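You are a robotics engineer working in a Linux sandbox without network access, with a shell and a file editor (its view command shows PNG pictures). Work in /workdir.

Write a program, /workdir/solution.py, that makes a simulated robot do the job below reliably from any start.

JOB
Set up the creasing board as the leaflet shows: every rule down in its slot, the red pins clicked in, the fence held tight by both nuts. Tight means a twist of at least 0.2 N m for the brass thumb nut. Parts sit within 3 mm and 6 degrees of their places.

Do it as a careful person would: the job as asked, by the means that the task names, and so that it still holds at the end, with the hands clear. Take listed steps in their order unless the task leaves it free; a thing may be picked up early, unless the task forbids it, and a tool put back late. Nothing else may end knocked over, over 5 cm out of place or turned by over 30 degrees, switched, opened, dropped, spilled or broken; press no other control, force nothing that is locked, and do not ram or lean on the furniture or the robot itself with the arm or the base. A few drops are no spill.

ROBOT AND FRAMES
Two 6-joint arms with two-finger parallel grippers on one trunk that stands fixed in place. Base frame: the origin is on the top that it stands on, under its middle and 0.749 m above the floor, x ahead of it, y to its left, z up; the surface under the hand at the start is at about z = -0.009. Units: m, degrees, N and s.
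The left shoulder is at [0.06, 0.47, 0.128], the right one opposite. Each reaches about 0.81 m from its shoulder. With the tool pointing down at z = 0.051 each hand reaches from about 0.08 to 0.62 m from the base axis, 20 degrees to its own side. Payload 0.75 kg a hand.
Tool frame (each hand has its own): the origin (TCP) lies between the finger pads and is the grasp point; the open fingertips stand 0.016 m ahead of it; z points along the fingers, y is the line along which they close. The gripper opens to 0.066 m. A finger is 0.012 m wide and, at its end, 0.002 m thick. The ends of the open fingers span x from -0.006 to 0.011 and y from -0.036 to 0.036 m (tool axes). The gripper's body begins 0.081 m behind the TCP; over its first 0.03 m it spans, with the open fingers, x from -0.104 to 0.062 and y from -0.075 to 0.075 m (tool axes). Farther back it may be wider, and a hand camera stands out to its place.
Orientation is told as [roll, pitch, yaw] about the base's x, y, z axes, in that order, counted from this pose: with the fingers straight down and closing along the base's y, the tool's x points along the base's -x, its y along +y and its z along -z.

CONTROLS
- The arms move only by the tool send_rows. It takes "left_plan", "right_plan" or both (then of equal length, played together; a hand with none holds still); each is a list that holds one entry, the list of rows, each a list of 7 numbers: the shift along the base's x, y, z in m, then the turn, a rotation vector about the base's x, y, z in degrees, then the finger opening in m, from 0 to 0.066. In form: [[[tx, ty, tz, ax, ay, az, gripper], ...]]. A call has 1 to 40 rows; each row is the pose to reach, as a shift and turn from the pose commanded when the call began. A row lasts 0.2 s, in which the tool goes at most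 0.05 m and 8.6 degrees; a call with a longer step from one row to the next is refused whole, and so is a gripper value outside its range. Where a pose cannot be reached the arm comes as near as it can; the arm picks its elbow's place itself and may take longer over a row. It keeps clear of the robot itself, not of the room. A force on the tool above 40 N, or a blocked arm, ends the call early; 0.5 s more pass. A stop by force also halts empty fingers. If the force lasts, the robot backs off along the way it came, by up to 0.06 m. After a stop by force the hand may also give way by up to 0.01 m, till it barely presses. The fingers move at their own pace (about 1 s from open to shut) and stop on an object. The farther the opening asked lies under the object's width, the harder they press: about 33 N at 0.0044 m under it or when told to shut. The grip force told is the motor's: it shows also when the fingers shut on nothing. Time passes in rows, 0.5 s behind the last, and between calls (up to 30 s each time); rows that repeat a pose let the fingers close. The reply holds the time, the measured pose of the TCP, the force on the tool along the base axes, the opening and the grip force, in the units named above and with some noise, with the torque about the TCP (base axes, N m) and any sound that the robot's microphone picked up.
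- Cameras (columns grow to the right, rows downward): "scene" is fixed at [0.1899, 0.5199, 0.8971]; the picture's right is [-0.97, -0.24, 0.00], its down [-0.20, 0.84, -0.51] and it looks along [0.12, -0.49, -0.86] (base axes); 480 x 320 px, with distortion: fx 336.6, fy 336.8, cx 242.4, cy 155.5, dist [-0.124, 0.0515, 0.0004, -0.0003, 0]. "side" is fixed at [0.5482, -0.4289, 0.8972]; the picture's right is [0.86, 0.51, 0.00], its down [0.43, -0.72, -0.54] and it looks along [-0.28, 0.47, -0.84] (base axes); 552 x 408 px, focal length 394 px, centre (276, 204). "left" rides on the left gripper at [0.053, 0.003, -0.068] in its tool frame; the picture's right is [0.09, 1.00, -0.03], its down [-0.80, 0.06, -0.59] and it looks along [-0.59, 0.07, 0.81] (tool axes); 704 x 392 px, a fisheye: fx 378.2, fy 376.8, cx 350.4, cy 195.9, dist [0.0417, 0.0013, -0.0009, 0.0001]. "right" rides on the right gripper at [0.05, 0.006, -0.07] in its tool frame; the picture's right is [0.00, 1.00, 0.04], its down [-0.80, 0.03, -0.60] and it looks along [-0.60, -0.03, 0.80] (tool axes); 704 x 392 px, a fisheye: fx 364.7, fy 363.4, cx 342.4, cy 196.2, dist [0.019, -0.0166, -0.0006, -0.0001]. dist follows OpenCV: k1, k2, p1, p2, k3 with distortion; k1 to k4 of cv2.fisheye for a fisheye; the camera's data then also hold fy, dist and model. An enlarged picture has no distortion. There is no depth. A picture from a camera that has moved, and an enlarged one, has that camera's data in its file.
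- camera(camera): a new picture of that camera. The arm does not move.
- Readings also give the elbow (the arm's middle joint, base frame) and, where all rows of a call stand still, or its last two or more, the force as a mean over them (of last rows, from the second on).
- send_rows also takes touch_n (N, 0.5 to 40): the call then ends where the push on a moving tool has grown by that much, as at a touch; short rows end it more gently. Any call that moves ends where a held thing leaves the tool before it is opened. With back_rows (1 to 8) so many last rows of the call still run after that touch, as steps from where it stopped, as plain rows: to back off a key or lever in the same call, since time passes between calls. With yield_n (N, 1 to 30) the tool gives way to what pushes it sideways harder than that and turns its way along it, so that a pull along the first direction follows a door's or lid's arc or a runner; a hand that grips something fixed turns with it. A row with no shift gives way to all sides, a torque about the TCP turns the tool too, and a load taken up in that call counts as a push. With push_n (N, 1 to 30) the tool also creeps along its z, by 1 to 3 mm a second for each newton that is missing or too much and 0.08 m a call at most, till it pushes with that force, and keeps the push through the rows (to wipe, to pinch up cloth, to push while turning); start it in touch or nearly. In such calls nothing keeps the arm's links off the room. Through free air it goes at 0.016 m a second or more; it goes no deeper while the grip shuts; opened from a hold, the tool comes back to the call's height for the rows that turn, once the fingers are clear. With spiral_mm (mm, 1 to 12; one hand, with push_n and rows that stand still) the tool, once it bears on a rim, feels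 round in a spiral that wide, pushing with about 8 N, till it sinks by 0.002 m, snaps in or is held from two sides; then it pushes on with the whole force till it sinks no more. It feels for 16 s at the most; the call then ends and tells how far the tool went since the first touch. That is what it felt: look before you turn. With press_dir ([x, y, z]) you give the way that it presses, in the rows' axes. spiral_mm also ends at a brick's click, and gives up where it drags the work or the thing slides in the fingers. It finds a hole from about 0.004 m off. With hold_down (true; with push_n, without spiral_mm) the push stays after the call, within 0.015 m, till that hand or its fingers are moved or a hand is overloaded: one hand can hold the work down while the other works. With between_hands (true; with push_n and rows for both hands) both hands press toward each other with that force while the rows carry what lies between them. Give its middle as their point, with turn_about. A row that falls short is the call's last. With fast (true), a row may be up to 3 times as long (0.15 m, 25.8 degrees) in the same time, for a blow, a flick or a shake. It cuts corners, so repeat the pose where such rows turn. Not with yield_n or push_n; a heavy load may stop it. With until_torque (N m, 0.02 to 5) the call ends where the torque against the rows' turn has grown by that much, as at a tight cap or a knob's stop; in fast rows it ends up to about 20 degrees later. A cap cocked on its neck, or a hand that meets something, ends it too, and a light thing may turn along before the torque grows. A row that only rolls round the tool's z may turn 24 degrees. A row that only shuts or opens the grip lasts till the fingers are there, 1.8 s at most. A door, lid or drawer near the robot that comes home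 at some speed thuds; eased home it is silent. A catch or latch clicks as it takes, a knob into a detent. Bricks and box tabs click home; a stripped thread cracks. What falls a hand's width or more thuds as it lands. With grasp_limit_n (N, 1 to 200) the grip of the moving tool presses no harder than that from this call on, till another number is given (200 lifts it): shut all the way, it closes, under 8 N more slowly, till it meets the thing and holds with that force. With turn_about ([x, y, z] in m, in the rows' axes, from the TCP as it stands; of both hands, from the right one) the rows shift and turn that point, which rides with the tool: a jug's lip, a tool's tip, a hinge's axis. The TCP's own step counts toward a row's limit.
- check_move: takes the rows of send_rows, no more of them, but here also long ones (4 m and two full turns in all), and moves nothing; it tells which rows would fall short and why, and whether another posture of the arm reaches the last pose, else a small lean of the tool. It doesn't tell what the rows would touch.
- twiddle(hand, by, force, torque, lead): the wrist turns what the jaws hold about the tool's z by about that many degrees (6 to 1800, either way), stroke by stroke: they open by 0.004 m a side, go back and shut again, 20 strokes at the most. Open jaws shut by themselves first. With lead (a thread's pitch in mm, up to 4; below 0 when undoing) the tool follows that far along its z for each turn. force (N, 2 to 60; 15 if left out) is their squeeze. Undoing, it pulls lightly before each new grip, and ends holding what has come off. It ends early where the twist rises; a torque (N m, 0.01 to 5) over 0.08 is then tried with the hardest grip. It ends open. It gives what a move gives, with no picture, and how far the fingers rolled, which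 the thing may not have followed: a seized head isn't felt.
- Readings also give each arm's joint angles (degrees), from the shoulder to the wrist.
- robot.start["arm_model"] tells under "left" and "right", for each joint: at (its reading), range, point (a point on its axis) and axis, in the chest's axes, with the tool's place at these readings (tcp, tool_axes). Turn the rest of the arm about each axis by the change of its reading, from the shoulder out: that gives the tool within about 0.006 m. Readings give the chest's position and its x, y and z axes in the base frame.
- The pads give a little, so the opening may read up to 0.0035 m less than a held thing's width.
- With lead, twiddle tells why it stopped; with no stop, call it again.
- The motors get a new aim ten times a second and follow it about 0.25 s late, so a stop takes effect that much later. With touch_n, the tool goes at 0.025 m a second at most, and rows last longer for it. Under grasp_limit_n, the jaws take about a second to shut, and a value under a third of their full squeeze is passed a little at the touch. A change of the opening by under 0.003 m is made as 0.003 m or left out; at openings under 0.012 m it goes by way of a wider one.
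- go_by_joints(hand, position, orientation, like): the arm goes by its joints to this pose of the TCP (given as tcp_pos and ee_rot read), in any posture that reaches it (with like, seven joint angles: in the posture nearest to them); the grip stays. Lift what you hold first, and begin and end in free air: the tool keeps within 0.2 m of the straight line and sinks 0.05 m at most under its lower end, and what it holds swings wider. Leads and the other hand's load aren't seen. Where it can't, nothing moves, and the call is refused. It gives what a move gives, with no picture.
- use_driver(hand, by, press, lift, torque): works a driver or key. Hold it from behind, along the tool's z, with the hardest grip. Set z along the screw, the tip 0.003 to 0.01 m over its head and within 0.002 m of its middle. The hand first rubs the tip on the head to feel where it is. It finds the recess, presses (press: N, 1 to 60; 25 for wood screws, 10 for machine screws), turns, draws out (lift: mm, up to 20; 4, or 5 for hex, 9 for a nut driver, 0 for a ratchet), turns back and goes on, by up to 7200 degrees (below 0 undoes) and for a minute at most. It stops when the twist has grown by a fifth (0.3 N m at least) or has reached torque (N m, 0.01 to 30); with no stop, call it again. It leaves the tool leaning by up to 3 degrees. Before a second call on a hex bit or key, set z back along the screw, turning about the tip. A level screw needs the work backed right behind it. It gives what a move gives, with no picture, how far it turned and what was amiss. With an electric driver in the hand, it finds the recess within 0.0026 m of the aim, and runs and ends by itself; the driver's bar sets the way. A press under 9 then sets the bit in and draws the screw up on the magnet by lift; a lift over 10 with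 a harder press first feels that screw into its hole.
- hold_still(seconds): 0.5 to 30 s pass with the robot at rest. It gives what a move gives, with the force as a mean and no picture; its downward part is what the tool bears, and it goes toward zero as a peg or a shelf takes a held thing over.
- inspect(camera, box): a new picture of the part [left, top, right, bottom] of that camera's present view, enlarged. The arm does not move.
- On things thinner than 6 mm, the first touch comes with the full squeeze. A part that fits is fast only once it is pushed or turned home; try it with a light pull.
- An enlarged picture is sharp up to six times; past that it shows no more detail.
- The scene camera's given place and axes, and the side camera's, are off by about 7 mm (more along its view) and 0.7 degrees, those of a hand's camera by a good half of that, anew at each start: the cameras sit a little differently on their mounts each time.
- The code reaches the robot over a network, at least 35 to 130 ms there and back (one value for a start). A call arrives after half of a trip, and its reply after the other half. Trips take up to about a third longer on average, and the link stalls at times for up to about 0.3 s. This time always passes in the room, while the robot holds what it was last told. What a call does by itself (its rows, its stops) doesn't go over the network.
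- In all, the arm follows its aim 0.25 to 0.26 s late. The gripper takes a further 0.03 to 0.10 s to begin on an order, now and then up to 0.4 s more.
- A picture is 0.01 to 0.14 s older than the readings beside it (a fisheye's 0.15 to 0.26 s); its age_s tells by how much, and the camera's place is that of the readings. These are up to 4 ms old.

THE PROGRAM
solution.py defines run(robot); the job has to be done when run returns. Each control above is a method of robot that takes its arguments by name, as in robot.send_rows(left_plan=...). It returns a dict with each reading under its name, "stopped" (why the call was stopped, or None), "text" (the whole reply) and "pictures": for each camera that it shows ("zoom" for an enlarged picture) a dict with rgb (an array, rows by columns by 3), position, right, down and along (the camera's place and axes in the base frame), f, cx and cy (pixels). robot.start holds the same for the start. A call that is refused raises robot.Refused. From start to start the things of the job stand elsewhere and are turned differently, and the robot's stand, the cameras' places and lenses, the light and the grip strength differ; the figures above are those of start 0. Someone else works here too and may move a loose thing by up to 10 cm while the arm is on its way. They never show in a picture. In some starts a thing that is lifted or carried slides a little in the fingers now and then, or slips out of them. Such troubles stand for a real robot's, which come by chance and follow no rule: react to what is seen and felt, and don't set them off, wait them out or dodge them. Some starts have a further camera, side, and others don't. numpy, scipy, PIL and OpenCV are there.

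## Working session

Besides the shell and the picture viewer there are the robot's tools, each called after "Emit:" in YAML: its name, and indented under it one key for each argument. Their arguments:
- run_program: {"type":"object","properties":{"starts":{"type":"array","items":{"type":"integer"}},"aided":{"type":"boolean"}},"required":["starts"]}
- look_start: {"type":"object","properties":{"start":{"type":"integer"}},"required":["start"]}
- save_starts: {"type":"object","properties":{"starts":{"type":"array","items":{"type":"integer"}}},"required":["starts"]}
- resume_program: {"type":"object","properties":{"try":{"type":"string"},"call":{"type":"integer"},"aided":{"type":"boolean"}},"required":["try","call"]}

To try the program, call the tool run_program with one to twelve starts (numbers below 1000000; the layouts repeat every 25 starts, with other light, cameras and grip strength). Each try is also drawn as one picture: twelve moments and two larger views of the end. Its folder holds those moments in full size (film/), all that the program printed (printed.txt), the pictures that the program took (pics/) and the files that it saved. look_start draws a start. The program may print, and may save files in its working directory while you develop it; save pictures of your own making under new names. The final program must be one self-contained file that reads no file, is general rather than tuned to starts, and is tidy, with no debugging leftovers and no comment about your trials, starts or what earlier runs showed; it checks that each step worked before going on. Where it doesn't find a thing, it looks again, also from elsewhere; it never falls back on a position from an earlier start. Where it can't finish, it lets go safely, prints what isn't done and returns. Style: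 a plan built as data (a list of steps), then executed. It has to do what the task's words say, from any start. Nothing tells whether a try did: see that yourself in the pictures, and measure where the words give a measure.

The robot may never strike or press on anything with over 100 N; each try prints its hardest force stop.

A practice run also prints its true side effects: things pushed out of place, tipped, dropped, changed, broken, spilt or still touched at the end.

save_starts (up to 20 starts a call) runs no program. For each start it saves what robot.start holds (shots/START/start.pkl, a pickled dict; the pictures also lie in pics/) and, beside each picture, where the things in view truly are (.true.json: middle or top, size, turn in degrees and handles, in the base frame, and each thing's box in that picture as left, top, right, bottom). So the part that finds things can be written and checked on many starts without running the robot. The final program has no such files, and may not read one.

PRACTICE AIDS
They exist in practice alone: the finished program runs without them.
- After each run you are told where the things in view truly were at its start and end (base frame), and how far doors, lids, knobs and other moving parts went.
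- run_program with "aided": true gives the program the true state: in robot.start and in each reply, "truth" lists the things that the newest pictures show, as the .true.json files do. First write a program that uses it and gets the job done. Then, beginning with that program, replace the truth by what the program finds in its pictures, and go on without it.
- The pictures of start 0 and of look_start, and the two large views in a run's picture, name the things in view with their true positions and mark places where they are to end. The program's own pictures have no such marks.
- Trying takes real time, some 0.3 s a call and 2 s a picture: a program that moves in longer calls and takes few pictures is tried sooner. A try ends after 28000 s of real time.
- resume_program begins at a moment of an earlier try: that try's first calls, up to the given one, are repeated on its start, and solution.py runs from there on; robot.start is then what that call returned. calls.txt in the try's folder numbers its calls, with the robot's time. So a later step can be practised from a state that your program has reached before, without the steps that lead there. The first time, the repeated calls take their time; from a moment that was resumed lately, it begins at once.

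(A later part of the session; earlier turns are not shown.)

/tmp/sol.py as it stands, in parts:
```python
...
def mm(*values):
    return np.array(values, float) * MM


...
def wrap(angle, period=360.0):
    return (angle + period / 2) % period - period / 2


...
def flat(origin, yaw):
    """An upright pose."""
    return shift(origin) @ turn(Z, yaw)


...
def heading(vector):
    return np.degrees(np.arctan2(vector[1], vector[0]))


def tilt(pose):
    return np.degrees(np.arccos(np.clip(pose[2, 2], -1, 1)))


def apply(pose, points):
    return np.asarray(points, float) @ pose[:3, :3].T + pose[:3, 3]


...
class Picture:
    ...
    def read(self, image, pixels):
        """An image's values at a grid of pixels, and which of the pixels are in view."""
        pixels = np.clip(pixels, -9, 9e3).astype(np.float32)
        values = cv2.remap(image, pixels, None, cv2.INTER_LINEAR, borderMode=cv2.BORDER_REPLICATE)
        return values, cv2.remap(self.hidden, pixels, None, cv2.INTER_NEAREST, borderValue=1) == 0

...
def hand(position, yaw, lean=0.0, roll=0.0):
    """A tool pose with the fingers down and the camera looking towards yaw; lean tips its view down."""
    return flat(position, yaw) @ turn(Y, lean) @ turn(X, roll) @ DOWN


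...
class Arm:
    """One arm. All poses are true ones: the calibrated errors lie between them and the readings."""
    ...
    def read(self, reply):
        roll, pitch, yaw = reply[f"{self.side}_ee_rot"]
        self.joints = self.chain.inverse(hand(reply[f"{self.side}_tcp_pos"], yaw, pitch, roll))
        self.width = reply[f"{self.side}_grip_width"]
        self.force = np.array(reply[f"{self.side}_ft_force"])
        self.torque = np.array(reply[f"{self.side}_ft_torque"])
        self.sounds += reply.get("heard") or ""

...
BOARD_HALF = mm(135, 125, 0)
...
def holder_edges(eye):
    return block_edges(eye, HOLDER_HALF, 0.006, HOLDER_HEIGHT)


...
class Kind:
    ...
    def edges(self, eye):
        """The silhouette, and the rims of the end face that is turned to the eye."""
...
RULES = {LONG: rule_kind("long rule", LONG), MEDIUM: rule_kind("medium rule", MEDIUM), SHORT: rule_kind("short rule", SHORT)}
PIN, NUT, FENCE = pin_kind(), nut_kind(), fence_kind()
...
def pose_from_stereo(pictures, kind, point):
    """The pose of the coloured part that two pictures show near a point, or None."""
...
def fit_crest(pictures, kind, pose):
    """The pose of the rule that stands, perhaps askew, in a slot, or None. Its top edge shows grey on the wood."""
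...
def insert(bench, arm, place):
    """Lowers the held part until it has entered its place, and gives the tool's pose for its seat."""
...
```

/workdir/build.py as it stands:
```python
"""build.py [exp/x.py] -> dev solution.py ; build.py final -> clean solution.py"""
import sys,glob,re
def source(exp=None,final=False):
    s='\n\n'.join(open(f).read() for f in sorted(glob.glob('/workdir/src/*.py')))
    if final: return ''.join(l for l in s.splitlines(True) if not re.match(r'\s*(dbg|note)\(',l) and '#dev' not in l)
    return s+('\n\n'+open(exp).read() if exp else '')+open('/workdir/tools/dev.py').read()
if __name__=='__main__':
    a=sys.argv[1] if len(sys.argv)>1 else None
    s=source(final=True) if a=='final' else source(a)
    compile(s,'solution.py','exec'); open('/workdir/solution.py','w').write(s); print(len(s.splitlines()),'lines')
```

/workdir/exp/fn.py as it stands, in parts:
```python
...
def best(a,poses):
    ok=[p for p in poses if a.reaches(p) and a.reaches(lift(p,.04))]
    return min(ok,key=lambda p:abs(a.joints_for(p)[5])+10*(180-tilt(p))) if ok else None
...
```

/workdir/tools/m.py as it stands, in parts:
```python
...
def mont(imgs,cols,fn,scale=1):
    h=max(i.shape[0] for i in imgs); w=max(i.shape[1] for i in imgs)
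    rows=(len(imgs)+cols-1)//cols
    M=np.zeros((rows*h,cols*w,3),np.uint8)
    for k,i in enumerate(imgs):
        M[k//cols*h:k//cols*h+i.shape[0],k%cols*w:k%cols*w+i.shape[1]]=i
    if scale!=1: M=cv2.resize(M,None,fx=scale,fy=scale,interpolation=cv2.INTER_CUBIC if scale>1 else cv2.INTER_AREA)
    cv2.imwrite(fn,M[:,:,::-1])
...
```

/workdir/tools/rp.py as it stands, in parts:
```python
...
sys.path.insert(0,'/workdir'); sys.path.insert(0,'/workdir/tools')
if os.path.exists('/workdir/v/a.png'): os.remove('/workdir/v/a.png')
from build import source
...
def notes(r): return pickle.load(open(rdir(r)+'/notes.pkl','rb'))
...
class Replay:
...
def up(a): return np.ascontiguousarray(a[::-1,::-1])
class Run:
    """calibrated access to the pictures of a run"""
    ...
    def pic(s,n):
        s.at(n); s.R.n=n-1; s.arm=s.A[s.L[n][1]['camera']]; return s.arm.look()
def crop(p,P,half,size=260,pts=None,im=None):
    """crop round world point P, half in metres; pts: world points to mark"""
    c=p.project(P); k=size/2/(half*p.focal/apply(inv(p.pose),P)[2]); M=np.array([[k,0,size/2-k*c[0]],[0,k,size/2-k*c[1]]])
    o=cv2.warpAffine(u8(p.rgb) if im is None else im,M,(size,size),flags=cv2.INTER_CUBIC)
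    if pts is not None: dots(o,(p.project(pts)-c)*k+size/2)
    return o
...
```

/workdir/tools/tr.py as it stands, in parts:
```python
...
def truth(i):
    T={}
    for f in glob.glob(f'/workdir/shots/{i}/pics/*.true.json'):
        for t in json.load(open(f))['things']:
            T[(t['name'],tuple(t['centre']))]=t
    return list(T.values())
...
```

View /workdir/start0/pics/000_scene.png

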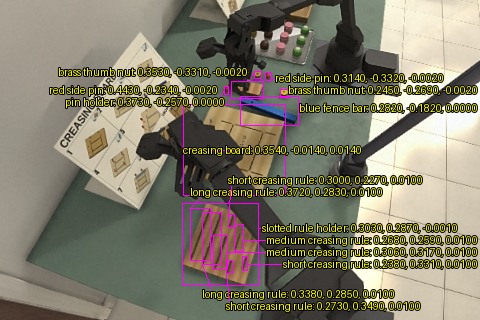

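```bash
cd /workdir; cat tools/tr.py; python3 - <<'E'
import sys; sys.path.insert(0,'tools')
from tr import truth
t=truth(0)
for x in (t if isinstance(t,list) else t.values()): print(x)
E
cat runs/020_start2/printed.txt | head -20; grep -c . runs/020_start2/dbg.txt; tail -3 runs/020_start2/calls.txt
```

```text
import json,glob
def truth(i):
    T={}
    for f in glob.glob(f'/workdir/shots/{i}/pics/*.true.json'):
        for t in json.load(open(f))['things']:
            T[(t['name'],tuple(t['centre']))]=t
    return list(T.values())
if __name__=='__main__':
  for i in range(25):
    print('---',i)
    T=truth(i)
    s=''
    for t in sorted(T,key=lambda t:t['name']):
        if 'creasing rule' in t['name']: continue
        s+=f"{t['name'].split()[-2][:5]}{t['name'].split()[-1]} {t['centre']} y{t['yaw']:.0f} t{t['tilt']}; "
    print(s)
    print([ (t['name'][0],t['size'][0],t['tilt']) for t in T if 'creasing rule' in t['name']], [t['size'] for t in T if t['name'] in('creasing board','slotted rule holder')])
{'name': 'creasing board', 'centre': [0.354, -0.014, 0.014], 'size': [0.27, 0.25, 0.045], 'yaw': -94.0, 'tilt': 0, 'foot_top_z': [-0.009, 0.036], 'box': [-67, -167, 252, 180]}
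{'name': 'long creasing rule', 'centre': [0.372, 0.283, 0.01], 'size': [0.144, 0.002, 0.024], 'yaw': 87.0, 'tilt': 4, 'foot_top_z': [-0.002, 0.022], 'box': [319, 56, 487, 99]}
{'name': 'long creasing rule', 'centre': [0.338, 0.285, 0.01], 'size': [0.144, 0.002, 0.024], 'yaw': 87.0, 'tilt': 4, 'foot_top_z': [-0.002, 0.022], 'box': [324, 16, 501, 62]}
{'name': 'medium creasing rule', 'centre': [0.306, 0.317, 0.01], 'size': [0.09, 0.002, 0.024], 'yaw': 87.0, 'tilt': 4, 'foot_top_z': [-0.002, 0.022], 'box': [405, -11, 516, 24]}
{'name': 'medium creasing rule', 'centre': [0.268, 0.259, 0.01], 'size': [0.09, 0.002, 0.024], 'yaw': 87.0, 'tilt': 4, 'foot_top_z': [-0.002, 0.022], 'box': [337, -67, 457, -39]}
{'name': 'short creasing rule', 'centre': [0.3, 0.227, 0.01], 'size': [0.034, 0.002, 0.024], 'yaw': 87.0, 'tilt': 4, 'foot_top_z': [-0.002, 0.022], 'box': [326, -26, 372, -13]}
{'name': 'short creasing rule', 'centre': [0.273, 0.349, 0.01], 'size': [0.034, 0.002, 0.024], 'yaw': 87.0, 'tilt': 4, 'foot_top_z': [-0.002, 0.022], 'box': [483, -33, 529, -15]}
{'name': 'short creasing rule', 'centre': [0.238, 0.331, 0.01], 'size': [0.034, 0.002, 0.024], 'yaw': 87.0, 'tilt': 4, 'foot_top_z': [-0.002, 0.022], 'box': [469, -81, 518, -62]}
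{'name': 'short creasing rule', 'centre': [0.234, 0.251, 0.01], 'size': [0.034, 0.002, 0.024], 'yaw': 87.0, 'tilt': 4, 'foot_top_z': [-0.002, 0.022], 'box': [369, -107, 417, -92]}
{'name': 'blue fence bar', 'centre': [0.282, -0.182, 0.0], 'size': [0.2, 0.024, 0.018], 'yaw': -12.0, 'tilt': 0, 'foot_top_z': [-0.009, 0.009], 'box': [-94, -161, 60, 90]}
{'name': 'red side pin', 'centre': [0.314, -0.332, -0.002], 'size': [0.014, 0.014, 0.03], 'yaw': 112.0, 'tilt': 90, 'foot_top_z': [-0.009, 0.005]}
{'name': 'brass thumb nut', 'centre': [0.245, -0.269, -0.002], 'size': [0.027, 0.027, 0.014], 'yaw': 118.0, 'tilt': 0, 'foot_top_z': [-0.009, 0.005]}
{'name': 'red side pin', 'centre': [0.443, -0.234, -0.002], 'size': [0.014, 0.014, 0.03], 'yaw': 112.0, 'tilt': 90, 'foot_top_z': [-0.009, 0.005], 'box': [-39, 103, -22, 121]}
{'name': 'brass thumb nut', 'centre': [0.353, -0.331, -0.002], 'size': [0.027, 0.027, 0.014], 'yaw': -168.0, 'tilt': 0, 'foot_top_z': [-0.009, 0.005], 'box': [-89, 32, -71, 62]}
{'name': 'slotted rule holder', 'centre': [0.303, 0.287, -0.001], 'size': [0.18, 0.17, 0.016], 'yaw': -93.0, 'tilt': 0, 'foot_top_z': [-0.009, 0.007], 'box': [296, -130, 579, 119]}
{'name': 'pin holder', 'centre': [0.373, -0.257, 0.0], 'size': [0.05, 0.1, 0.018], 'yaw': -93.0, 'tilt': 180, 'foot_top_z': [-0.009, 0.009], 'box': [-90, -6, -8, 115]}
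347
1028 1408.6 s inspect
1029 1412.5 s send_rows
1030 1413.4 s go_by_joints
```

```bash
cd /workdir; cut -c1-170 runs/020_start5/dbg.txt | sed -n 28,130p; cat exp/tight.py exp/base.py
```

```text
  52 worst 3.40
  52 errors [-3.63  1.91  0.28 -0.32  0.23  0.17] [ 0.92 -0.22 -0.03 -4.1  -0.26 -2.58] [-2.49 -1.67  3.05  0.31 -0.14  0.24] [303.   -16.39  12.67 156.07]
  60 STEP long rule 1 of 2 0
  62 rediscover rule holder 83 1.00 [427.97 327.74  10.34] -118.51
  64 track rule holder 104 1.00 [-0.6   0.06 -0.11 -0.01  0.01  0.01]
  68 examine long rule 59 0.59 [-0.02  0.56  0.21 -1.29  0.02  0.  ]
  68 leg 1.37 left 0 place
  70 hover 33 0.66 [-0.01  1.11  0.01  0.   -0.    0.06]
  79    creep 9 [-0.82  0.44  0.1   0.18  0.03 -0.16] owed 1.58 [-0.7 -0.3  1.5]
  80 close 1.00 [ 0.36  0.5  -0.21 -0.11  0.06  0.16]
  83 load 1.00 27 0.57 [-0.17 -0.12 -0.48  0.05  0.04  0.3 ]
  84 track board 117 0.94 [ 0.18 -0.31  0.02 -0.01  0.02 -0.01]
  92    creep 8 [ -0.08   0.27 -10.02   0.08  -0.1    0.09] owed 2.05 [  6.8 -12.   10. ]
  92 INSERT long rule 6.02
  97 track board 280 0.96 [ 0.17  0.43  0.17  0.    0.   -0.01]
 101 examine long rule 33 0.33 [ 0.03 -0.23  4.09  0.2   0.62 -0.63]
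 101 STEP long rule 2 of 2 0
 103 track rule holder 106 1.00 [-0.59  0.22  0.05 -0.01  0.    0.11]
 107 examine long rule 53 0.53 [-0.35  0.72  0.58  0.63  0.1  -0.05]
 107 leg 1.20 left 0 place
 109 hover 31 0.62 [-0.14  0.54 -0.    0.   -0.    0.02]
 117    creep 8 [-0.23 -0.64 -0.69 -0.02 -0.09 -0.41] owed 0.89 [1.7 0.5 3.2]
 118 close 1.00 [ 0.99 -0.38 -1.02 -0.11 -0.02  0.32]
 121 load 1.00 25 0.56 [-0.18  0.08  0.14  0.06  0.19  0.25]
 122 track board 68 0.94 [-0.45 -0.01  0.03 -0.01 -0.    0.02]
 134    creep 12 [ 0.28 -0.13 -4.02  0.14 -0.05  0.08] owed 5.29 [-3.4  4.1  9.6]
 134 INSERT long rule 0.02
 139 track board 239 0.99 [ 0.37 -0.16  0.01 -0.    0.02 -0.02]
 143 examine long rule 43 0.43 [ 0.35  0.04 -0.56 -1.08 -0.39 -0.05]
 143 STEP medium rule 1 of 2 0
 145 track rule holder 104 1.00 [-1.44  0.77  0.13 -0.01  0.    0.01]
 149 examine medium rule 58 0.71 [-0.07  0.84 -0.05  0.43  0.04 -0.04]
 149 leg 12.10 left 1 place
 151 hover 13 0.33 [ 0.41 -0.47 -0.02 -0.    0.   -0.43]
 159    creep 8 [ 0.53  0.47 -0.23  0.16 -0.26 -0.07] owed 0.45 [0.  0.4 3.9]
 160 close 0.90 [-0.07 -0.22 -0.07  0.17 -0.06  0.05]
 163 load 0.90 18 0.55 [ 0.12  0.07 -0.92 -0.25  0.07  0.14]
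 164 track board 70 0.97 [-0.25 -0.11 -0.09 -0.01  0.02  0.04]
 170    creep 6 [-0.32 -0.31 -3.67  0.12 -0.05 -0.21] owed 2.96 [  9.4 -13.1   8.6]
 170 INSERT medium rule -0.33
 175 track board 206 0.98 [ 0.48  0.04  0.03 -0.01  0.01 -0.04]
 179 examine medium rule 43 0.54 [-0.79 -0.74 -0.88  2.23  0.18  0.09]
 179 STEP medium rule 2 of 2 0
 181 track rule holder 105 1.00 [-0.48  0.27 -0.11 -0.02  0.    0.17]
 185 examine medium rule 41 0.50 [ 0.28  0.33  0.65 -0.81  0.06 -0.01]
 185 leg 1.42 left 0 place
 187 hover 17 0.42 [ 0.12 -0.62 -0.01 -0.    0.   -0.79]
 195    creep 8 [ 0.15  0.07 -0.69 -0.16  0.02 -0.32] owed 0.69 [ 0.7 -1.   4. ]
 196 close 0.90 [-0.17 -0.3   0.5   0.04 -0.08 -0.38]
 199 load 0.90 24 0.63 [-0.07 -0.02 -0.35  0.35 -0.03  0.6 ]
 200 track board 43 0.96 [-0.75  0.01 -0.17  0.   -0.01 -0.01]
 211    creep 11 [-0.06  0.55 -4.08  0.22  0.09  0.08] owed 2.58 [ 2.  -4.1  9.2]
 211 INSERT medium rule 0.08
 216 track board 177 0.98 [ 0.72  0.16  0.15 -0.01  0.01  0.03]
 220 examine medium rule 54 0.66 [ 0.57 -0.17 -2.08 -0.13 -0.31  0.05]
 220 STEP short rule 1 of 4 0
 222 track rule holder 108 1.00 [-1.1   0.5   0.06 -0.01  0.   -0.17]
 226 examine short rule 31 0.60 [-0.04 -0.33 -0.47  0.27 -0.   -0.01]
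 226 leg 25.57 left 0 [75. 54.  0.]
 228 hover 16 0.64 [-0.52  0.45 -0.01  0.   -0.01 -0.64]
 236    creep 8 [ 1.31 -0.01  0.55 -0.21 -0.48  0.04] owed 0.00 [-3.   1.7  2.2]
 237 close 0.90 [ 0.64  0.79 -0.77 -0.42  0.04 -0.04]
 240 load 0.90 13 0.76 [ 0.29  0.06 -1.21  0.38 -0.05  0.26]
 241 track board 26 0.90 [-0.39 -0.17 -0.05  0.    0.   -0.03]
 249    creep 8 [  0.61   0.7  -15.83  -0.04  -0.11   0.25] owed 5.01 [-0.5 -0.8  8.7]
 249 INSERT short rule 11.83
 252 load 0.90 15 0.88 [ 0.25  0.05 -0.34  0.1  -0.16  0.2 ]
 253 track board 28 0.97 [-0.05  0.03 -0.11  0.    0.    0.02]
 265    creep 12 [-0.04  0.2  -4.02  0.03  0.09  0.14] owed 5.54 [ 0.3 -4.5 12.9]
 265 INSERT short rule 0.02
 268 leg 0.27 right 0 place
 272 hover 15 0.60 [-0.21 -0.54 -0.04 -0.03  0.01  1.38]
 280    creep 8 [-0.    1.51 -0.05 -0.04 -0.09  0.08] owed 0.47 [1.1 2.3 2.9]
 281 close 0.90 [-1.57  0.24 -0.77  0.2   0.   -0.07]
 284 load 0.90 15 0.88 [-0.41  0.07 -0.35 -0.14 -1.41 -0.3 ]
 285 track board 44 1.00 [-0.11  0.04  0.08  0.   -0.01 -0.01]
 293    creep 8 [  1.67  -1.59 -16.47  -0.22   0.26   0.03] owed 4.16 [ 0.5  0.5 11. ]
 293 INSERT short rule 12.47
 296 load 0.90 12 0.71 [-0.37 -0.02  0.28  0.01 -0.95  0.25]
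 297 track board 54 1.00 [ 0.16 -0.11 -0.09  0.01  0.    0.01]
 308    creep 11 [ 0.4  -0.32 -4.55 -0.1   0.03 -0.16] owed 3.63 [1.9 2.2 8.7]
 308 INSERT short rule 0.55
 313 track board 162 0.98 [-0.02  0.17 -0.    0.   -0.    0.05]
 317 examine short rule 30 0.60 [-0.07 -0.09 -1.58  0.07  0.24 -0.11]
 317 STEP short rule 2 of 4 0
 321 track rule holder 103 1.00 [-1.53  0.74 -0.18 -0.01  0.01 -0.62]
 325 examine short rule 36 0.69 [ 0.18 -0.2  -0.18  1.76  0.03 -0.13]
 325 leg 1.66 left 0 place
 327 hover 16 0.64 [-0.73  0.   -0.03 -0.02  0.01 -0.45]
 336    creep 9 [-0.41 -0.2   0.59 -0.06 -0.04 -0.1 ] owed 0.12 [1.  0.2 2.8]
 337 close 0.90 [ 0.93  0.41 -0.91  0.08  0.24  0.2 ]
 340 load 0.90 15 0.88 [-0.18 -0.16 -0.28  0.09 -0.26 -0.69]
 341 track board 21 0.95 [-0.13  0.03 -0.    0.    0.    0.03]
 349    creep 8 [ -1.14   0.1  -14.93  -0.03   0.07   0.13] owed 6.95 [ 5.8 -6.9 13.8]
 349 INSERT short rule 10.93
 352 load 0.90 15 0.88 [-0.31  0.14  0.1   0.12  0.01 -0.71]
 353 track board 18 1.00 [ 0.28 -0.02  0.02  0.   -0.   -0.02]
 365    creep 12 [ 0.36  0.35 -4.11  0.04  0.04 -0.22] owed 4.49 [ 2.7 -4.6  7.6]
 365 INSERT short rule 0.11
 370 track board 148 0.99 [ 0.14 -0.24  0.07 -0.01  0.01 -0.07]
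 374 examine short rule 35 0.70 [-0.09 -0.49 -1.    1.17 -0.36 -0.09]
 374 STEP short rule 3 of 4 0
 376 track rule holder 108 1.00 [-0.17 -0.27  0.2  -0.01  0.01  0.16]
def experiment(robot):
    bench=resumed(robot)
    arm=[a for a in bench.arms if not a.parked][0]
    P0=arm.pose; C=arm.tool_at(arm.aim); c=apply(C,mm(0,0,10.5))
    for k in range(1,66):
        G=shift(c)@turn(Z,-3*k)@shift(-c)@C
        try: arm.send([arm.joints_for(G)])
        except Stopped: break
        dbg('t',3*k,'lag',arm.aim-arm.joints,'pose',six(difference(arm.pose,P0)),arm.torque,arm.force,arm.width*1000,robot.log[-1][2][arm.side+'_gripper_force'])
        if k%6==0: arm.look(c,0.06)
def experiment(robot):
    bench=Bench(robot); arm=bench.arms[0]
    bench.arms[1].park(); s=arm.chain.shoulder
    arm.jump([s[0]+0.27,s[1]-0.08,0.16],-16,0); C=arm.chain.forward(arm.aim); rng=np.random.default_rng(1)
    for k in range(330):
        bearing,z,yaw,lean=rng.uniform([-60,0.01,-140,-32],[10,0.13,150,36])
        lo,hi=0.07,0.262; ts=[]
        for _ in range(6):
            r=(lo+hi)/2
            Ps=[flat(s*[1,1,0],bearing)@hand([rr,0,zz],yaw,lean) for rr,zz in ((0.32,0.14),(r,z))]
            t=robot.check_move(left_plan=[[[*difference(P,C).tolist(),0.03] for P in Ps]])['text']; ts.append((r,t))
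            if "body" in t: lo=r
            else: hi=r
        note(probe=(bearing,z,yaw,lean,hi),ts=ts)
```

```bash
cd /workdir; cat > /tmp/a.py <<'E'
import sys; sys.path.insert(0,'tools')
from rp import *
from tr import truth
N=[n for n in notes('024_start14') if 'probe' in n]
s=Arm(Replay('024_start14'),'left').chain.shoulder
rows=[]
for n in N:
    b,z,yaw,lean,r=n['probe']
    P=flat(s*[1,1,0],b)@hand([r,0,z],yaw,lean)
    d=[norm((apply(P,[0,0,-h])-s)[:2]) for h in (0,0.045,0.09)]
    rows.append([b,z*1000,yaw,lean,r*1000,*np.array(d)*1000,1000*(min(d[1:])+1.2*max(0,z-0.06))])
rows=np.array(rows)
print(np.percentile(rows[:,-1],[0,5,25,50,75,90,95,99,100]))
lo=rows[rows[:,1]<70]
print(np.percentile(lo[:,-1],[0,5,25,50,75,90,95,99,100]))
print(lo[np.argsort(lo[:,4])][:12].round())
print(lo[np.argsort(-lo[:,-1])][:8].round())
print(lo[abs(lo[:,3])<5].round())
print(N[0]['ts'][0][1][:400]);print(N[0]['ts'][1][1][:400])
for i in range(25):
    T=truth(i); print(i,[(t['tilt'],round(t['centre'][2]*1000)) for t in T if t['name']=='red side pin'],end='; ')
E
python3 /tmp/a.py 2>&1 | tail -70
```

```text
[115.64 140.19 160.28 169.34 176.83 185.56 190.38 200.67 208.08]
[129.62 143.23 159.17 169.   174.64 178.81 184.4  191.4  192.83]
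[[-34.  26.  -8.  35. 121. 121. 147. 172. 147.]
 [-42.  23. -13.  23. 121. 121. 138. 155. 138.]
 [-46.  46.  -6.  22. 121. 121. 138. 155. 138.]
 [-42.  22.  -2.  11. 124. 124. 133. 142. 133.]
 [ -6.  44.  -3.   7. 124. 124. 130. 135. 130.]
 [  6.  38.  -0.  19. 124. 124. 139. 153. 139.]
 [  7.  35.  -1.  31. 124. 124. 147. 170. 147.]
 [ -7.  44.   1.  35. 127. 127. 153. 178. 153.]
 [-49.  63. -18.  24. 130. 130. 148. 166. 151.]
 [-15.  54.  23.  30. 130. 130. 151. 172. 151.]
 [ -4.  58.  -9.  31. 133. 133. 156. 179. 156.]
 [-32.  35. -17.  17. 133. 133. 146. 158. 146.]]
[[   6.   12.  111.   33.  205.  205.  197.  193.  193.]
 [ -52.   25.  143.   24.  220.  220.  206.  192.  192.]
 [  -2.   17. -113.   33.  205.  205.  197.  191.  191.]
 [ -30.   13.  -91.   19.  190.  190.  190.  192.  190.]
 [  -2.   16.  100.   23.  193.  193.  191.  190.  190.]
 [ -48.   19.  113.   27.  202.  202.  195.  190.  190.]
 [ -42.   37.  146.   30.  223.  223.  205.  188.  188.]
 [ -55.   29.  142.   30.  220.  220.  203.  186.  186.]]
[[ -38.   61.  100.   -4.  166.  166.  167.  167.  168.]
 [ -22.   13.   79.    5.  178.  178.  179.  180.  179.]
 [ -32.   11.  -64.   -3.  184.  184.  183.  182.  182.]
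 [ -34.   61.   53.   -1.  166.  166.  166.  165.  166.]
 [ -23.   28.  140.   -5.  166.  166.  169.  172.  169.]
 [ -15.   56.  -29.    2.  151.  151.  153.  154.  153.]
 [ -57.   31.  -84.    5.  175.  175.  175.  176.  175.]
 [ -59.   20.  -77.   -4.  178.  178.  177.  177.  177.]
 [ -24.   46.  -89.    1.  172.  172.  172.  172.  172.]
 [ -46.   52.   18.   -3.  142.  142.  140.  138.  138.]
 [ -10.   36.  -47.    5.  169.  169.  172.  174.  172.]
 [ -23.   29.  -60.   -3.  181.  181.  180.  178.  178.]
 [   3.   22.  -31.   -1.  163.  163.  162.  162.  162.]
 [ -10.   48.   61.    5.  160.  160.  162.  164.  162.]
 [ -23.   62.   33.    2.  142.  142.  143.  145.  146.]
 [ -24.   25.   12.    5.  133.  133.  137.  141.  137.]
 [ -25.   15. -110.    4.  184.  184.  183.  182.  182.]
 [ -45.   70. -112.    3.  163.  163.  162.  161.  173.]
 [ -19.   55. -106.    4.  172.  172.  171.  170.  170.]
 [ -51.   68.  -36.    5.  139.  139.  142.  145.  152.]
 [ -46.   48.  145.    3.  151.  151.  149.  147.  147.]
 [  -0.   48.  -80.    1.  169.  169.  169.  169.  169.]
 [ -57.   38.   22.   -3.  160.  160.  158.  155.  155.]
 [ -39.   42.  -42.    1.  163.  163.  164.  164.  164.]
 [ -37.   37.  -82.    0.  178.  178.  178.  178.  178.]
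 [ -29.   46.  -47.   -1.  169.  169.  169.  168.  168.]]
every row is in reach
every row is in reach
0 [(90, -2), (90, -2)]; 1 [(90, 0), (90, 0)]; 2 []; 3 [(90, 5), (90, 5)]; 4 [(90, 1), (90, 1)]; 5 [(90, 1), (0, 17)]; 6 [(90, 7), (90, 7)]; 7 [(90, 1), (90, 1)]; 8 [(90, 1), (90, 1)]; 9 [(90, 5), (90, 5)]; 10 [(90, 5), (90, 5)]; 11 [(90, -2), (90, -2)]; 12 [(90, 6), (90, 6)]; 13 [(90, -1), (90, -1)]; 14 []; 15 [(90, -2), (90, -2)]; 16 [(90, 6), (90, 6)]; 17 [(90, -2), (90, -2)]; 18 [(90, -1), (90, -1)]; 19 [(90, 3), (0, 19)]; 20 [(90, -3), (90, -3)]; 21 [(90, 2), (90, 2)]; 22 [(90, -3), (0, 13)]; 23 [(90, 7), (90, 7)]; 24 [(90, 7), (90, 7)]; 
```

```bash
cd /workdir; for r in 021_start13 022_start14 023_start14; do echo $r; grep -E "^ *[0-9]+ t " runs/$r/dbg.txt | sed -E 's/lag.*pose//' | awk 'NR%2==1' | cut -c1-150 | head -22; done
```

```text
021_start13
   1 t 3  [-0.01  0.01 -0.01 -0.04  0.06 -2.6 ] [-0.19 -0.01  0.09] [ 1.9 -5.5 -0.1] 25.20 33.00
   3 t 9  [ 0.07  0.1  -0.12 -0.22  0.01 -8.81] [-0.02 -0.25 -0.04] [ 1.8 -7.4  0.2] 25.20 33.40
   5 t 15  [  0.06   0.11  -0.03  -0.31   0.07 -14.51] [ 0.   -0.36 -0.02] [ 1.  -4.8  0.5] 25.20 33.30
   8 t 21  [  0.13   0.13  -0.05  -0.4    0.26 -20.11] [-0.21 -0.41  0.09] [ 2.4 -5.   0.1] 25.20 33.50
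  10 t 27  [  0.13   0.13  -0.05  -0.44   0.23 -25.21] [0.24 0.19 0.18] [ 2.5 -6.9  0.6] 25.20 32.60
  12 t 33  [  0.22   0.15  -0.06  -0.46   0.33 -31.01] [0.13 0.01 0.3 ] [ 2.6 -9.  -0.5] 25.20 33.00
  15 t 39  [  0.4    0.17  -0.08  -0.59   0.46 -36.41] [ 0.   -0.11  0.34] [ 1.3 -7.6 -0.2] 25.20 32.90
  17 t 45  [  0.4    0.16  -0.08  -0.56   0.44 -41.41] [-0.13  0.06  0.52] [ 1.5 -5.6 -0.2] 25.20 32.50
  19 t 51  [  0.29   0.07  -0.08  -0.65   0.47 -46.81] [-0.11 -0.04  0.61] [ 0.8 -2.5  0.4] 25.20 32.80
  22 t 57  [ -0.    -0.44   0.02  -0.69   0.39 -52.8 ] [-0.06 -0.02  0.58] [ 1.6 -4.   0.7] 25.20 33.50
  24 t 63  [ -1.12  -1.14  -0.    -0.94   0.46 -59.7 ] [-0.09  0.01  0.45] [-0.6 -4.3 -0.2] 25.70 33.10
  26 t 69  [ -3.12  -1.54  -0.01  -1.11   0.57 -67.99] [-0.26  0.    0.18] [-0.2 -3.1  0.1] 25.20 32.50
  29 t 75  [ -4.28  -1.67  -0.09  -0.95   0.57 -72.99] [-0.31  0.04  0.33] [-2.3 -1.7 -0.8] 25.00 32.80
  31 t 81  [ -5.39  -2.06   0.1   -1.12   0.71 -78.88] [-0.35 -0.21  0.3 ] [-3.7 -0.9  0.1] 25.00 32.50
  33 t 87  [ -7.04  -0.96   0.02  -1.     1.13 -86.58] [-0.27 -0.2   0.12] [-5.   0.4  0. ] 23.80 33.00
  36 t 93  [ -8.29  -0.08  -0.05  -0.8    1.39 -92.47] [-0.33  0.07  0.21] [-4.7  2.2 -0.3] 22.80 33.10
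  38 t 99  [ -9.26   0.63  -0.03  -0.74   1.8  -97.97] [-0.28 -0.08  0.26] [-6.2  2.  -0.3] 22.10 33.20
  40 t 105  [ -13.56    3.11   -0.08   -0.6     2.79 -105.86] [-0.15  0.09  0.08] [-7.9  6.   2.5] 18.00 31.20
  43 t 111  [ -16.55    6.39   -0.62   -0.29    3.95 -111.64] [0.13 0.1  0.07] [-12.2   7.1  11.7] 0.00 12.20
022_start14
   1 t 3  [-0.2  -0.31 -0.18 -0.07  0.13 -2.  ] [-0.18 -0.05  0.06] [12.2 13.5  8.2] 25.30 24.90
   3 t 9  [-0.29 -0.75 -0.4  -0.05  0.08 -8.35] [-0.11  0.24  0.09] [14.2 14.7  8.1] 25.30 24.90
   5 t 15  [ -0.49  -0.87  -0.48  -0.47   0.3  -14.22] [0.01 0.21 0.07] [11.2 10.9  8.4] 25.30 24.70
   8 t 21  [ -0.8   -1.1   -0.54  -0.64   0.27 -20.35] [-0.04  0.22  0.12] [10.2 10.8  8.8] 25.30 24.50
  10 t 27  [ -1.3   -1.05  -0.66  -0.43   0.06 -26.42] [-0.17  0.27  0.05] [10.4 11.   7.8] 25.30 24.90
  12 t 33  [ -1.91  -1.29  -1.    -0.35   0.13 -32.46] [-0.13  0.29  0.09] [10.5 10.7  8.5] 25.30 25.10
  15 t 39  [ -2.35  -1.31  -0.99  -0.58  -0.11 -38.29] [-0.2   0.27  0.08] [10.8 11.3  7.2] 25.30 25.00
  17 t 45  [ -2.27  -1.64  -0.66  -0.64  -0.09 -44.4 ] [-0.2   0.26  0.1 ] [10.  10.2  8. ] 25.30 26.00
  19 t 51  [ -2.62  -1.64  -0.69  -1.    -0.21 -50.2 ] [0.02 0.11 0.09] [ 1.4 -1.2  5.8] 25.30 24.40
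  22 t 57  [ -2.86  -1.38  -0.95  -0.67  -0.44 -56.17] [0.17 0.11 0.09] [3.9 2.  4.5] 25.30 24.90
  24 t 63  [ -3.21  -1.37  -0.99  -1.06  -0.39 -62.25] [-0.15  0.18  0.08] [7.4 7.5 8. ] 25.30 24.80
  26 t 69  [ -3.96  -1.08  -0.91  -1.11  -0.44 -68.16] [-0.06  0.22  0.06] [-2.1 -4.1  3.7] 25.30 24.90
  29 t 75  [ -4.34  -0.87  -1.07  -1.36  -0.74 -74.18] [0.08 0.07 0.06] [2.6 3.9 6.7] 25.30 24.90
  31 t 81  [ -4.51  -0.77  -1.12  -1.35  -0.97 -80.4 ] [-0.14  0.36  0.02] [7.4 8.9 9.1] 25.30 25.00
  33 t 87  [ -4.75  -0.67  -1.14  -1.33  -0.81 -86.1 ] [-0.19  0.23  0.04] [7.4 8.3 8.2] 25.30 25.40
  36 t 93  [ -5.02  -0.27  -1.09  -1.21  -0.85 -92.41] [ 0.24 -0.01  0.03] [ -8.5 -10.8  -0.3] 25.30 24.90
  38 t 99  [ -5.18   0.04  -1.15  -1.1   -0.95 -98.22] [0.25 0.03 0.04] [ -8.9 -12.8  -0.8] 25.30 25.10
  40 t 105  [  -5.43    0.25   -1.22   -1.02   -0.97 -104.12] [0.13 0.03 0.04] [-4.2 -5.9  0.6] 25.30 25.50
  43 t 111  [  -5.79    0.37   -1.1    -0.97   -1.02 -110.22] [0.27 0.   0.06] [ -9.3 -13.7  -0.1] 25.30 25.10
  45 t 117  [  -5.94    0.58   -1.09   -0.95   -1.11 -116.22] [0.19 0.   0.01] [-3.  -5.7  0.3] 25.30 25.20
  47 t 123  [  -5.97    1.11   -1.2    -1.18   -1.2  -122.11] [ 0.24 -0.05  0.05] [ -8.8 -14.4   0.5] 25.30 25.00
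  50 t 129  [  -5.99    1.54   -1.21   -1.45   -1.3  -128.19] [ 0.41 -0.06  0.02] [-11.  -14.1   0.3] 25.30 24.80
023_start14
```

```bash
cd /workdir; cat > /tmp/a.py <<'E'
import sys; sys.path.insert(0,'tools')
from rp import *
from scipy.optimize import least_squares
N=[n for n in notes('024_start14') if 'probe' in n]
s=Arm(Replay('024_start14'),'left').chain.shoulder
Ps=np.array([flat(s*[1,1,0],b)@hand([r-0.0015,0,z],yaw,lean) for b,z,yaw,lean,r in (n['probe'] for n in N)])
A=np.array([n['probe'] for n in N])
from collections import Counter
import re
print(Counter(re.sub(r'[\d.]+','#',t)[:200] for n in N for r,t in n['ts']).most_common(6))
def dist(p):
    x0,y0,h0,z1,R,hx,hy,cx=p
    pts=np.array([[x0,y,-h0] for y in np.linspace(-y0,y0,9)])/1000
    W=(np.einsum('nij,kj->nki',Ps[:,:3,:3],pts)+Ps[:,None,:3,3]-s*[1,1,0])*1000
    W[...,2]=np.maximum(W[...,2]-z1,0); W[...,0]=np.maximum(abs(W[...,0]-cx)-hx,0); W[...,1]=np.maximum(abs(W[...,1])-hy,0)
    return norm(W,axis=2).min(1)-R
for sel in (A[:,1]<0.2,A[:,1]<0.05):
  for x0 in ([0,50,80,100,100,10,10,0],[0,30,40,60,50,80,80,0],[0,60,90,130,100,0,0,0]):
    f=least_squares(lambda p:dist(p)[sel],x0,loss='soft_l1',f_scale=2); print(f.x.round(1),np.percentile(dist(f.x)[sel],[0,5,25,50,75,95,100]).round(1))
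E
python3 /tmp/a.py 2>&1 | tail -70
```

```text
[('every row is in reach', 1082), ("left hand would fall short: row # (row #: the arm would meet the robot's body; short by # m and # degrees; no clear posture reaches the last pose from here)", 252), ("left hand would fall short: row # (row #: the arm would meet the robot's body; short by # m and # degrees; no clear posture reaches the last pose from here; it does with the tool turned by [#, #, -#] ", 179), ("left hand would fall short: row # (row #: the arm would meet the robot's body; short by # m and # degrees; no clear posture reaches the last pose from here; it does with the tool turned by [-#, #, #] ", 170), ("left hand would fall short: row # (row #: the arm would meet the robot's body; short by # m and # degrees; no clear posture reaches the last pose from here; it does with the tool turned by [#, #, #] d", 149), ("left hand would fall short: row # (row #: the arm would meet the robot's body; short by # m and # degrees; no clear posture reaches the last pose from here; it does with the tool turned by [-#, #, -#]", 131)]
[ -0.4  27.2  44.8  48.9 121.1   4.5  20.   24.3] [-22.4 -11.1  -3.9   0.    4.9  14.   35.2]
[ -0.4  27.2  44.8  48.9 121.1 109.9  20.  -81.1] [-22.4 -11.1  -3.9   0.    4.9  14.   35.2]
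[ -0.4  27.2  44.8  48.9 121.1   4.8  20.   24. ] [-22.4 -11.1  -3.9   0.    4.9  14.   35.2]
[  -0.5   24.6   69.5   42.5  133.2  578.1   19.5 -549.9] [-19.8 -10.6  -3.3  -0.1   3.6  15.6  22.3]
[   -0.5    24.6    69.5    42.5   133.2  1882.3    19.5 -1854.1] [-19.8 -10.6  -3.3  -0.1   3.6  15.6  22.3]
[   -0.5    26.8    59.7   130.    106.5  1832.6    28.3 -1792.9] [-19.7 -11.2  -5.    0.3   4.6  20.5  31. ]
```

```bash
cd /workdir; cat > /tmp/a.py <<'E'
import sys; sys.path.insert(0,'tools')
from rp import *
from tr import truth
from scipy.optimize import least_squares
N=[n for n in notes('024_start14') if 'probe' in n]
s=Arm(Replay('024_start14'),'left').chain.shoulder
Ps=np.array([flat(s*[1,1,0],b)@hand([r-0.0015,0,z],yaw,lean) for b,z,yaw,lean,r in (n['probe'] for n in N)])
A=np.array([n['probe'] for n in N])
def dist(p,Ps=Ps):
    y0,h0,R0,y1,h1,R1,z1,hx,hy=p
    pts=np.array([[0,y0,-h0],[0,-y0,-h0],[0,y1,-h1],[0,-y1,-h1]])/1000
    W=(np.einsum('nij,kj->nki',Ps[:,:3,:3],pts)+Ps[:,None,:3,3]-s*[1,1,0])*1000
    W[...,2]=np.maximum(W[...,2]-z1,0); W[...,0]=np.maximum(abs(W[...,0])-hx,0); W[...,1]=np.maximum(abs(W[...,1])-hy,0)
    return (norm(W,axis=2)-[R0,R0,R1,R1]).min(1)
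rng=np.random.default_rng(0); best=None
for k in range(60):
    x0=rng.uniform([0,-15,10,0,40,30,20,0,0],[50,40,120,80,150,150,130,110,110])
    f=least_squares(dist,x0,loss='soft_l1',f_scale=2)
    if best is None or f.cost<best.cost: best=f
f=best; print(f.x.round(1),np.percentile(dist(f.x),[0,5,25,50,75,95,100]).round(1))
for i in range(25):
    T=truth(i); S=pickle.load(open(f'shots/{i}/start.pkl','rb')); sh=Arm(type('R',(),dict(start=S)),'left').chain.shoulder
    H=[t for t in T if 'holder' in t['name'] and 'rule' in t['name']]; B=[t for t in T if t['name']=='creasing board']
    R=sorted(((norm((t['centre']-sh)[:2]),t) for t in T if 'creasing rule' in t['name']),key=first)
    if not R: print(i,'none'); continue
    if R[0][0]>0.2: continue
    Hp=flat(H[0]['centre'],H[0]['yaw']); Bp=flat(B[0]['centre'],B[0]['yaw'])
    e=apply(inv(Bp)@Hp,holder_edges(Z)[:,:3]); gap=norm(np.maximum(abs(e)-BOARD_HALF,0)[:,:2],axis=1).min()
    print(i,[(t['name'][0],round(r*1000),'b',round(heading(t['centre']-sh)),'yaw',round(wrap(t['yaw']-heading(t['centre']-sh),180))) for r,t in R[:3]],'z',R[0][1]['centre'][2],'gap',round(gap*1000),'holder',H[0]['centre'][:2],H[0]['yaw'])
E
python3 /tmp/a.py 2>&1 | tail -70
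```

```text
[ 35.1  33.4  -0.    3.3 118.4 -23.4 163.2 179.4 169.1] [0. 0. 0. 0. 0. 0. 0.]
2 none
3 [('s', 195, 'b', -36, 'yaw', -61), ('s', 218, 'b', -27, 'yaw', -70), ('s', 244, 'b', -53, 'yaw', -44)] z 0.017 gap 41 holder [0.28, 0.307] -97.0
7 [('s', 171, 'b', -8, 'yaw', -85), ('s', 194, 'b', -32, 'yaw', -61), ('s', 204, 'b', -2, 'yaw', 89)] z 0.012 gap 57 holder [0.294, 0.402] -93.0
8 [('s', 194, 'b', -8, 'yaw', -80), ('s', 222, 'b', -29, 'yaw', -59), ('s', 225, 'b', -2, 'yaw', -86)] z 0.013 gap 34 holder [0.32, 0.405] -88.0
Traceback (most recent call last):
  File "/tmp/a.py", line 27, in <module>
    Hp=flat(H[0]['centre'],H[0]['yaw']); Bp=flat(B[0]['centre'],B[0]['yaw'])
            ~^^^
IndexError: list index out of range
```

```bash
cd /workdir; python3 - <<'E'
s=open('/tmp/a.py').read()
s=s.replace("f=least_squares(dist,x0,loss='soft_l1',f_scale=2)","f=least_squares(dist,x0,loss='soft_l1',f_scale=2,bounds=([0,-15,10,0,40,30,20,0,0],[50,40,120,80,150,150,130,110,110]))")
s=s.replace("    Hp=flat(","    if not H or not B: print(i,[(t['name'][0],round(r*1000),'b',round(heading(t['centre']-sh)),'yaw',round(wrap(t['yaw']-heading(t['centre']-sh),180))) for r,t in R[:3]]); continue\n    Hp=flat(")
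open('/tmp/a.py','w').write(s)
E
python3 /tmp/a.py 2>&1 | tail -70
```

```text
[ 35.   17.4  91.8  29.3  88.1 121.2  48.5  40.   28.2] [-19.3  -9.8  -3.6   0.    3.5   9.2  17.7]
2 none
3 [('s', 195, 'b', -36, 'yaw', -61), ('s', 218, 'b', -27, 'yaw', -70), ('s', 244, 'b', -53, 'yaw', -44)] z 0.017 gap 41 holder [0.28, 0.307] -97.0
7 [('s', 171, 'b', -8, 'yaw', -85), ('s', 194, 'b', -32, 'yaw', -61), ('s', 204, 'b', -2, 'yaw', 89)] z 0.012 gap 57 holder [0.294, 0.402] -93.0
8 [('s', 194, 'b', -8, 'yaw', -80), ('s', 222, 'b', -29, 'yaw', -59), ('s', 225, 'b', -2, 'yaw', -86)] z 0.013 gap 34 holder [0.32, 0.405] -88.0
9 [('s', 167, 'b', -7, 'yaw', -77), ('s', 199, 'b', 1, 'yaw', -85), ('s', 201, 'b', -29, 'yaw', -55)]
10 [('s', 173, 'b', -32, 'yaw', -72), ('s', 201, 'b', -24, 'yaw', -80), ('s', 212, 'b', -53, 'yaw', -51)] z 0.017 gap 27 holder [0.262, 0.324] -104.0
12 [('s', 160, 'b', -24, 'yaw', -71), ('s', 187, 'b', -15, 'yaw', -80), ('s', 201, 'b', -46, 'yaw', -49)]
13 [('s', 186, 'b', -2, 'yaw', -73), ('s', 215, 'b', 6, 'yaw', -81), ('s', 224, 'b', -22, 'yaw', -53)] z 0.011 gap 72 holder [0.322, 0.442] -75.0
14 none
19 [('s', 159, 'b', -3, 'yaw', 80), ('s', 164, 'b', -31, 'yaw', -72), ('m', 194, 'b', -25, 'yaw', -78)] z 0.015 gap 58 holder [0.276, 0.409] -103.0
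20 [('s', 181, 'b', -24, 'yaw', -30), ('s', 186, 'b', -36, 'yaw', -18), ('m', 225, 'b', -20, 'yaw', -34)] z 0.009 gap 58 holder [0.288, 0.369] -54.0
21 [('s', 143, 'b', -36, 'yaw', -59), ('s', 166, 'b', -23, 'yaw', -72), ('s', 196, 'b', -56, 'yaw', -39)] z 0.014 gap 28 holder [0.24, 0.341] -95.0
22 [('s', 196, 'b', -28, 'yaw', -42), ('s', 208, 'b', -17, 'yaw', -53), ('m', 254, 'b', -18, 'yaw', -52)]
23 [('s', 188, 'b', -5, 'yaw', 79), ('s', 217, 'b', 16, 'yaw', 58), ('m', 223, 'b', -4, 'yaw', 78)]
```

```bash
cd /workdir; cat > /tmp/a.py <<'E'
import sys; sys.path.insert(0,'tools')
import rp
from rp import *
rp.ECHO=False
K={k.name:k for k in [PIN,NUT,FENCE,*RULES.values()]}
for r in sys.argv[1:]:
    R=Run('020_start'+r)
    for n in R.N:
        if 'examine' in n and 'rule' not in n['examine']:
            ns=[m for m in R.pics if m<=n['n']][-2:]; ps=[R.pic(m) for m in ns]; k=K[n['examine']]
            t0=time.time(); p=pose_from_stereo(ps,k,n['pose'][:3,3])
            print(r,ns,k.name,'old',round(n['support'],2),(n['fit']-n['pose'])[:3,3]*1000,'new',None if p is None else ((p-n['pose'])[:3,3]*1000,round(tilt(p),1)),rp._LINES[-1].split(k.name)[1][:28],round(time.time()-t0,1))
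    s=''
    for n in R.N:
        if 'hover' in n and 'rule' in n['hover']:
            l=len(rp._LINES); p=fit_crest([R.pic(n['n'])],K[n['hover']],n['pose'])
            s+=' '+n['hover'][0]+(rp._LINES[-1].split()[4] if len(rp._LINES)>l else '-')
    print(r,'hover crest',s)
E
(python3 /tmp/a.py 0 2 5 > /tmp/o1 2>&1 &  python3 /tmp/a.py 13 14 22 > /tmp/o2 2>&1; wait); cat /tmp/o1 /tmp/o2 | sed 's/array//g; s/np.float64//g'
```

```text
0 [546, 548] red pin old 0.62 [ 0.45 -0.96  0.6 ] new (([ 0.35, -0.64, -0.59]), (177.2))  [1.5  0.68 1.65] 0.76 [378. 1.3
0 [627, 629] red pin old 0.52 [ 0.73 -1.56 -0.21] new (([ 0.51, -1.19, -1.28]), (176.6))  [1.53 0.71 1.69] 0.77 [299. 1.3
0 [684, 686] fence old 0.74 [ 1.23  0.46 -1.05] new (([ 1.26,  0.46, -1.08]), (0.3))  [1.5  1.16] 0.71 [453.14 -2 1.1
0 [747, 749] thumb nut old 0.96 [-0.01 -0.11  4.75] new (([-0.04, -0.12,  4.78]), (0.2))  [1.83 1.08 1.56] 0.94 [447. 1.6
0 [878, 880] thumb nut old 0.75 [-0.09  0.12  1.54] new (([-0.22,  0.22,  1.69]), (0.2))  [1.65 1.23 1.58] 0.78 [456. 1.2
0 hover crest  l21.038475 l22.217665 m30.120148 m26.550734 s30.837402 s26.53728 s34.20261 s32.74693 s31.621065
2 [534, 536] red pin old 0.67 [ 0.52  0.65 -0.53] new (([ 0.18,  0.62, -1.18]), (178.1))  [1.56 0.89 1.64] 0.74 [439. 1.3
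2 [605, 607] red pin old 0.49 [0.54 0.1  0.45] new (([ 0.3 ,  0.19, -0.56]), (178.1))  [1.4  0.8  1.66] 0.77 [360. 1.3
2 [805, 807] fence old 0.77 [ 0.47  0.69 -0.86] new (([ 0.49,  0.68, -0.75]), (0.3))  [1.66 1.24] 0.80 [261.28  2 0.9
2 [899, 901] thumb nut old 0.77 [0.15 0.06 1.61] new (([0.13, 0.01, 1.65]), (0.8))  [1.59 0.97 1.43] 0.69 [270. 1.8
2 [1026, 1028] thumb nut old 0.94 [-0.02  0.64  6.09] new (([-0.03,  0.65,  6.1 ]), (0.4))  [1.77 0.85 1.51] 0.87 [251. 1.5
2 hover crest  l25.32678 l27.73752 m32.897415 m28.290329 s32.89728 s35.585945 s36.002266 s36.19942 s33.94117
5 [546, 548] red pin old 0.57 [-0.06  0.15 -0.46] new (([-0.14,  0.2 , -1.35]), (178.7))  [1.45 0.97 1.62] 0.73 [400. 1.3
5 [605, 607] red pin old 0.69 [-0.54 -0.58 -0.65] new (([-0.55, -0.67, -1.07]), (177.7))  [1.56 1.11 1.71] 0.81 [432. 1.3
5 [652, 654] fence old 0.79 [-0.14  0.75 -0.44] new (([-0.11,  0.77, -0.38]), (0.5))  [1.72 1.26] 0.83 [ 261.51 - 0.9
5 [755, 757] thumb nut old 0.88 [-0.5  -0.08  0.44] new (([-0.49, -0.09,  0.41]), (0.4))  [1.74 0.97 1.52] 0.84 [ 313 1.5
5 hover crest  l32.477028 l30.21517 m33.61087 m32.89589 s33.193348 s30.31972 s39.244427 s37.962612 s38.490116
13 [468, 470] red pin old 0.56 [ 0.1  -0.21 -0.06] new (([ 0.09, -0.08, -1.09]), (179.3))  [1.45 0.77 1.55] 0.66 [339. 1.5
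13 [539, 541] red pin old 0.49 [ 0.05 -0.4   0.58] new (([ 0.17, -0.37, -0.77]), (179.0))  [1.4  0.81 1.46] 0.60 [260. 1.5
13 [591, 593] fence old 0.73 [-0.13 -0.65 -0.31] new (([-1.91,  5.62, 10.34]), (90.8))  [1.58 1.59] 0.70 [158.79 11 0.8
13 [669, 671] thumb nut old 0.93 [0.24 0.09 4.02] new (([0.21, 0.08, 4.02]), (0.3))  [1.82 0.91 1.53] 0.90 [170. 1.5
13 [817, 819] thumb nut old 0.84 [ 0.08 -0.   -0.46] new (([ 0.08,  0.01, -0.48]), (0.5))  [1.67 0.84 1.46] 0.77 [151. 1.4
13 hover crest  l41.063618 l37.180668 m40.72931 m35.14673 s38.51464 s41.00164 s41.246178 s40.85295
14 [474, 476] red pin old 0.49 [ 1.75 -1.24 -0.59] new (([ 1.44, -0.97, -1.58]), (175.9))  [1.42 0.67 1.66] 0.77 [321. 1.3
14 [541, 543] red pin old 0.48 [-0.08  0.53  0.43] new (([-0.01,  0.41, -0.64]), (178.7))  [1.49 0.68 1.66] 0.76 [240. 1.3
14 [902, 904] thumb nut old 0.73 [ 0.45  0.22 -1.19] new (([ 0.35,  0.27, -1.13]), (1.2))  [1.59 0.84 1.4 ] 0.69 [390. 1.9
14 [1020, 1022] thumb nut old 0.97 [ 0.19 -0.34  4.04] new (([ 0.18, -0.33,  4.04]), (0.5))  [1.83 0.95 1.56] 0.95 [398. 1.6
14 hover crest  l30.191267 l27.892351 m33.347763 m31.111921 s35.889385 s38.396065 s34.70113
22 [512, 514] red pin old 0.53 [ 0.06 -0.12 -0.37] new (([-0.01, -0.15, -1.46]), (179.7))  [1.46 0.76 1.61] 0.73 [339. 1.3
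22 [578, 580] red pin old 0.61 [ 0.51 -1.27 -0.28] new (([ 0.33, -0.9 , -1.46]), (176.9))  [1.56 0.67 1.68] 0.77 [260. 1.3
22 [754, 756] fence old 0.29 [ 0.29  0.06 -2.63] new (([-1.15, 15.85, 26.2 ]), (0.4))  [1.71 1.2 ] 0.84 [425.47 12 0.9
22 hover crest  l33.961716 l32.286083 m34.298798 m33.429325 s37.33036 s38.76655 s41.01287 s36.9186
```

```bash
cd /workdir; cat > /tmp/a.py <<'E'
import sys; sys.path.insert(0,'tools')
import rp
from rp import *
K={k.name:k for k in [PIN,NUT,FENCE,*RULES.values()]}
ims=[]
for r,m in (('2',607),('14',543),('13',593),('13',671)):
    R=Run('020_start'+r)
    n=[n for n in R.N if 'examine' in n and n['n']==m][0]; k=K[n['examine']]
    for p in (R.pic(m-2),R.pic(m)):
        P=n['fit']; c=P[:3,3] if k is not FENCE else apply(P,mm(75,0,0)); h=0.02 if k is not FENCE else 0.04
        ims+=[up(crop(p,c,h,300)),up(crop(p,c,h,300,apply(P,k.edges(apply(inv(P),p.eye))[:,:3])))]
mont(ims,4,'/workdir/v/a.png',1)
E
python3 /tmp/a.py
```

```text
(no output)
```

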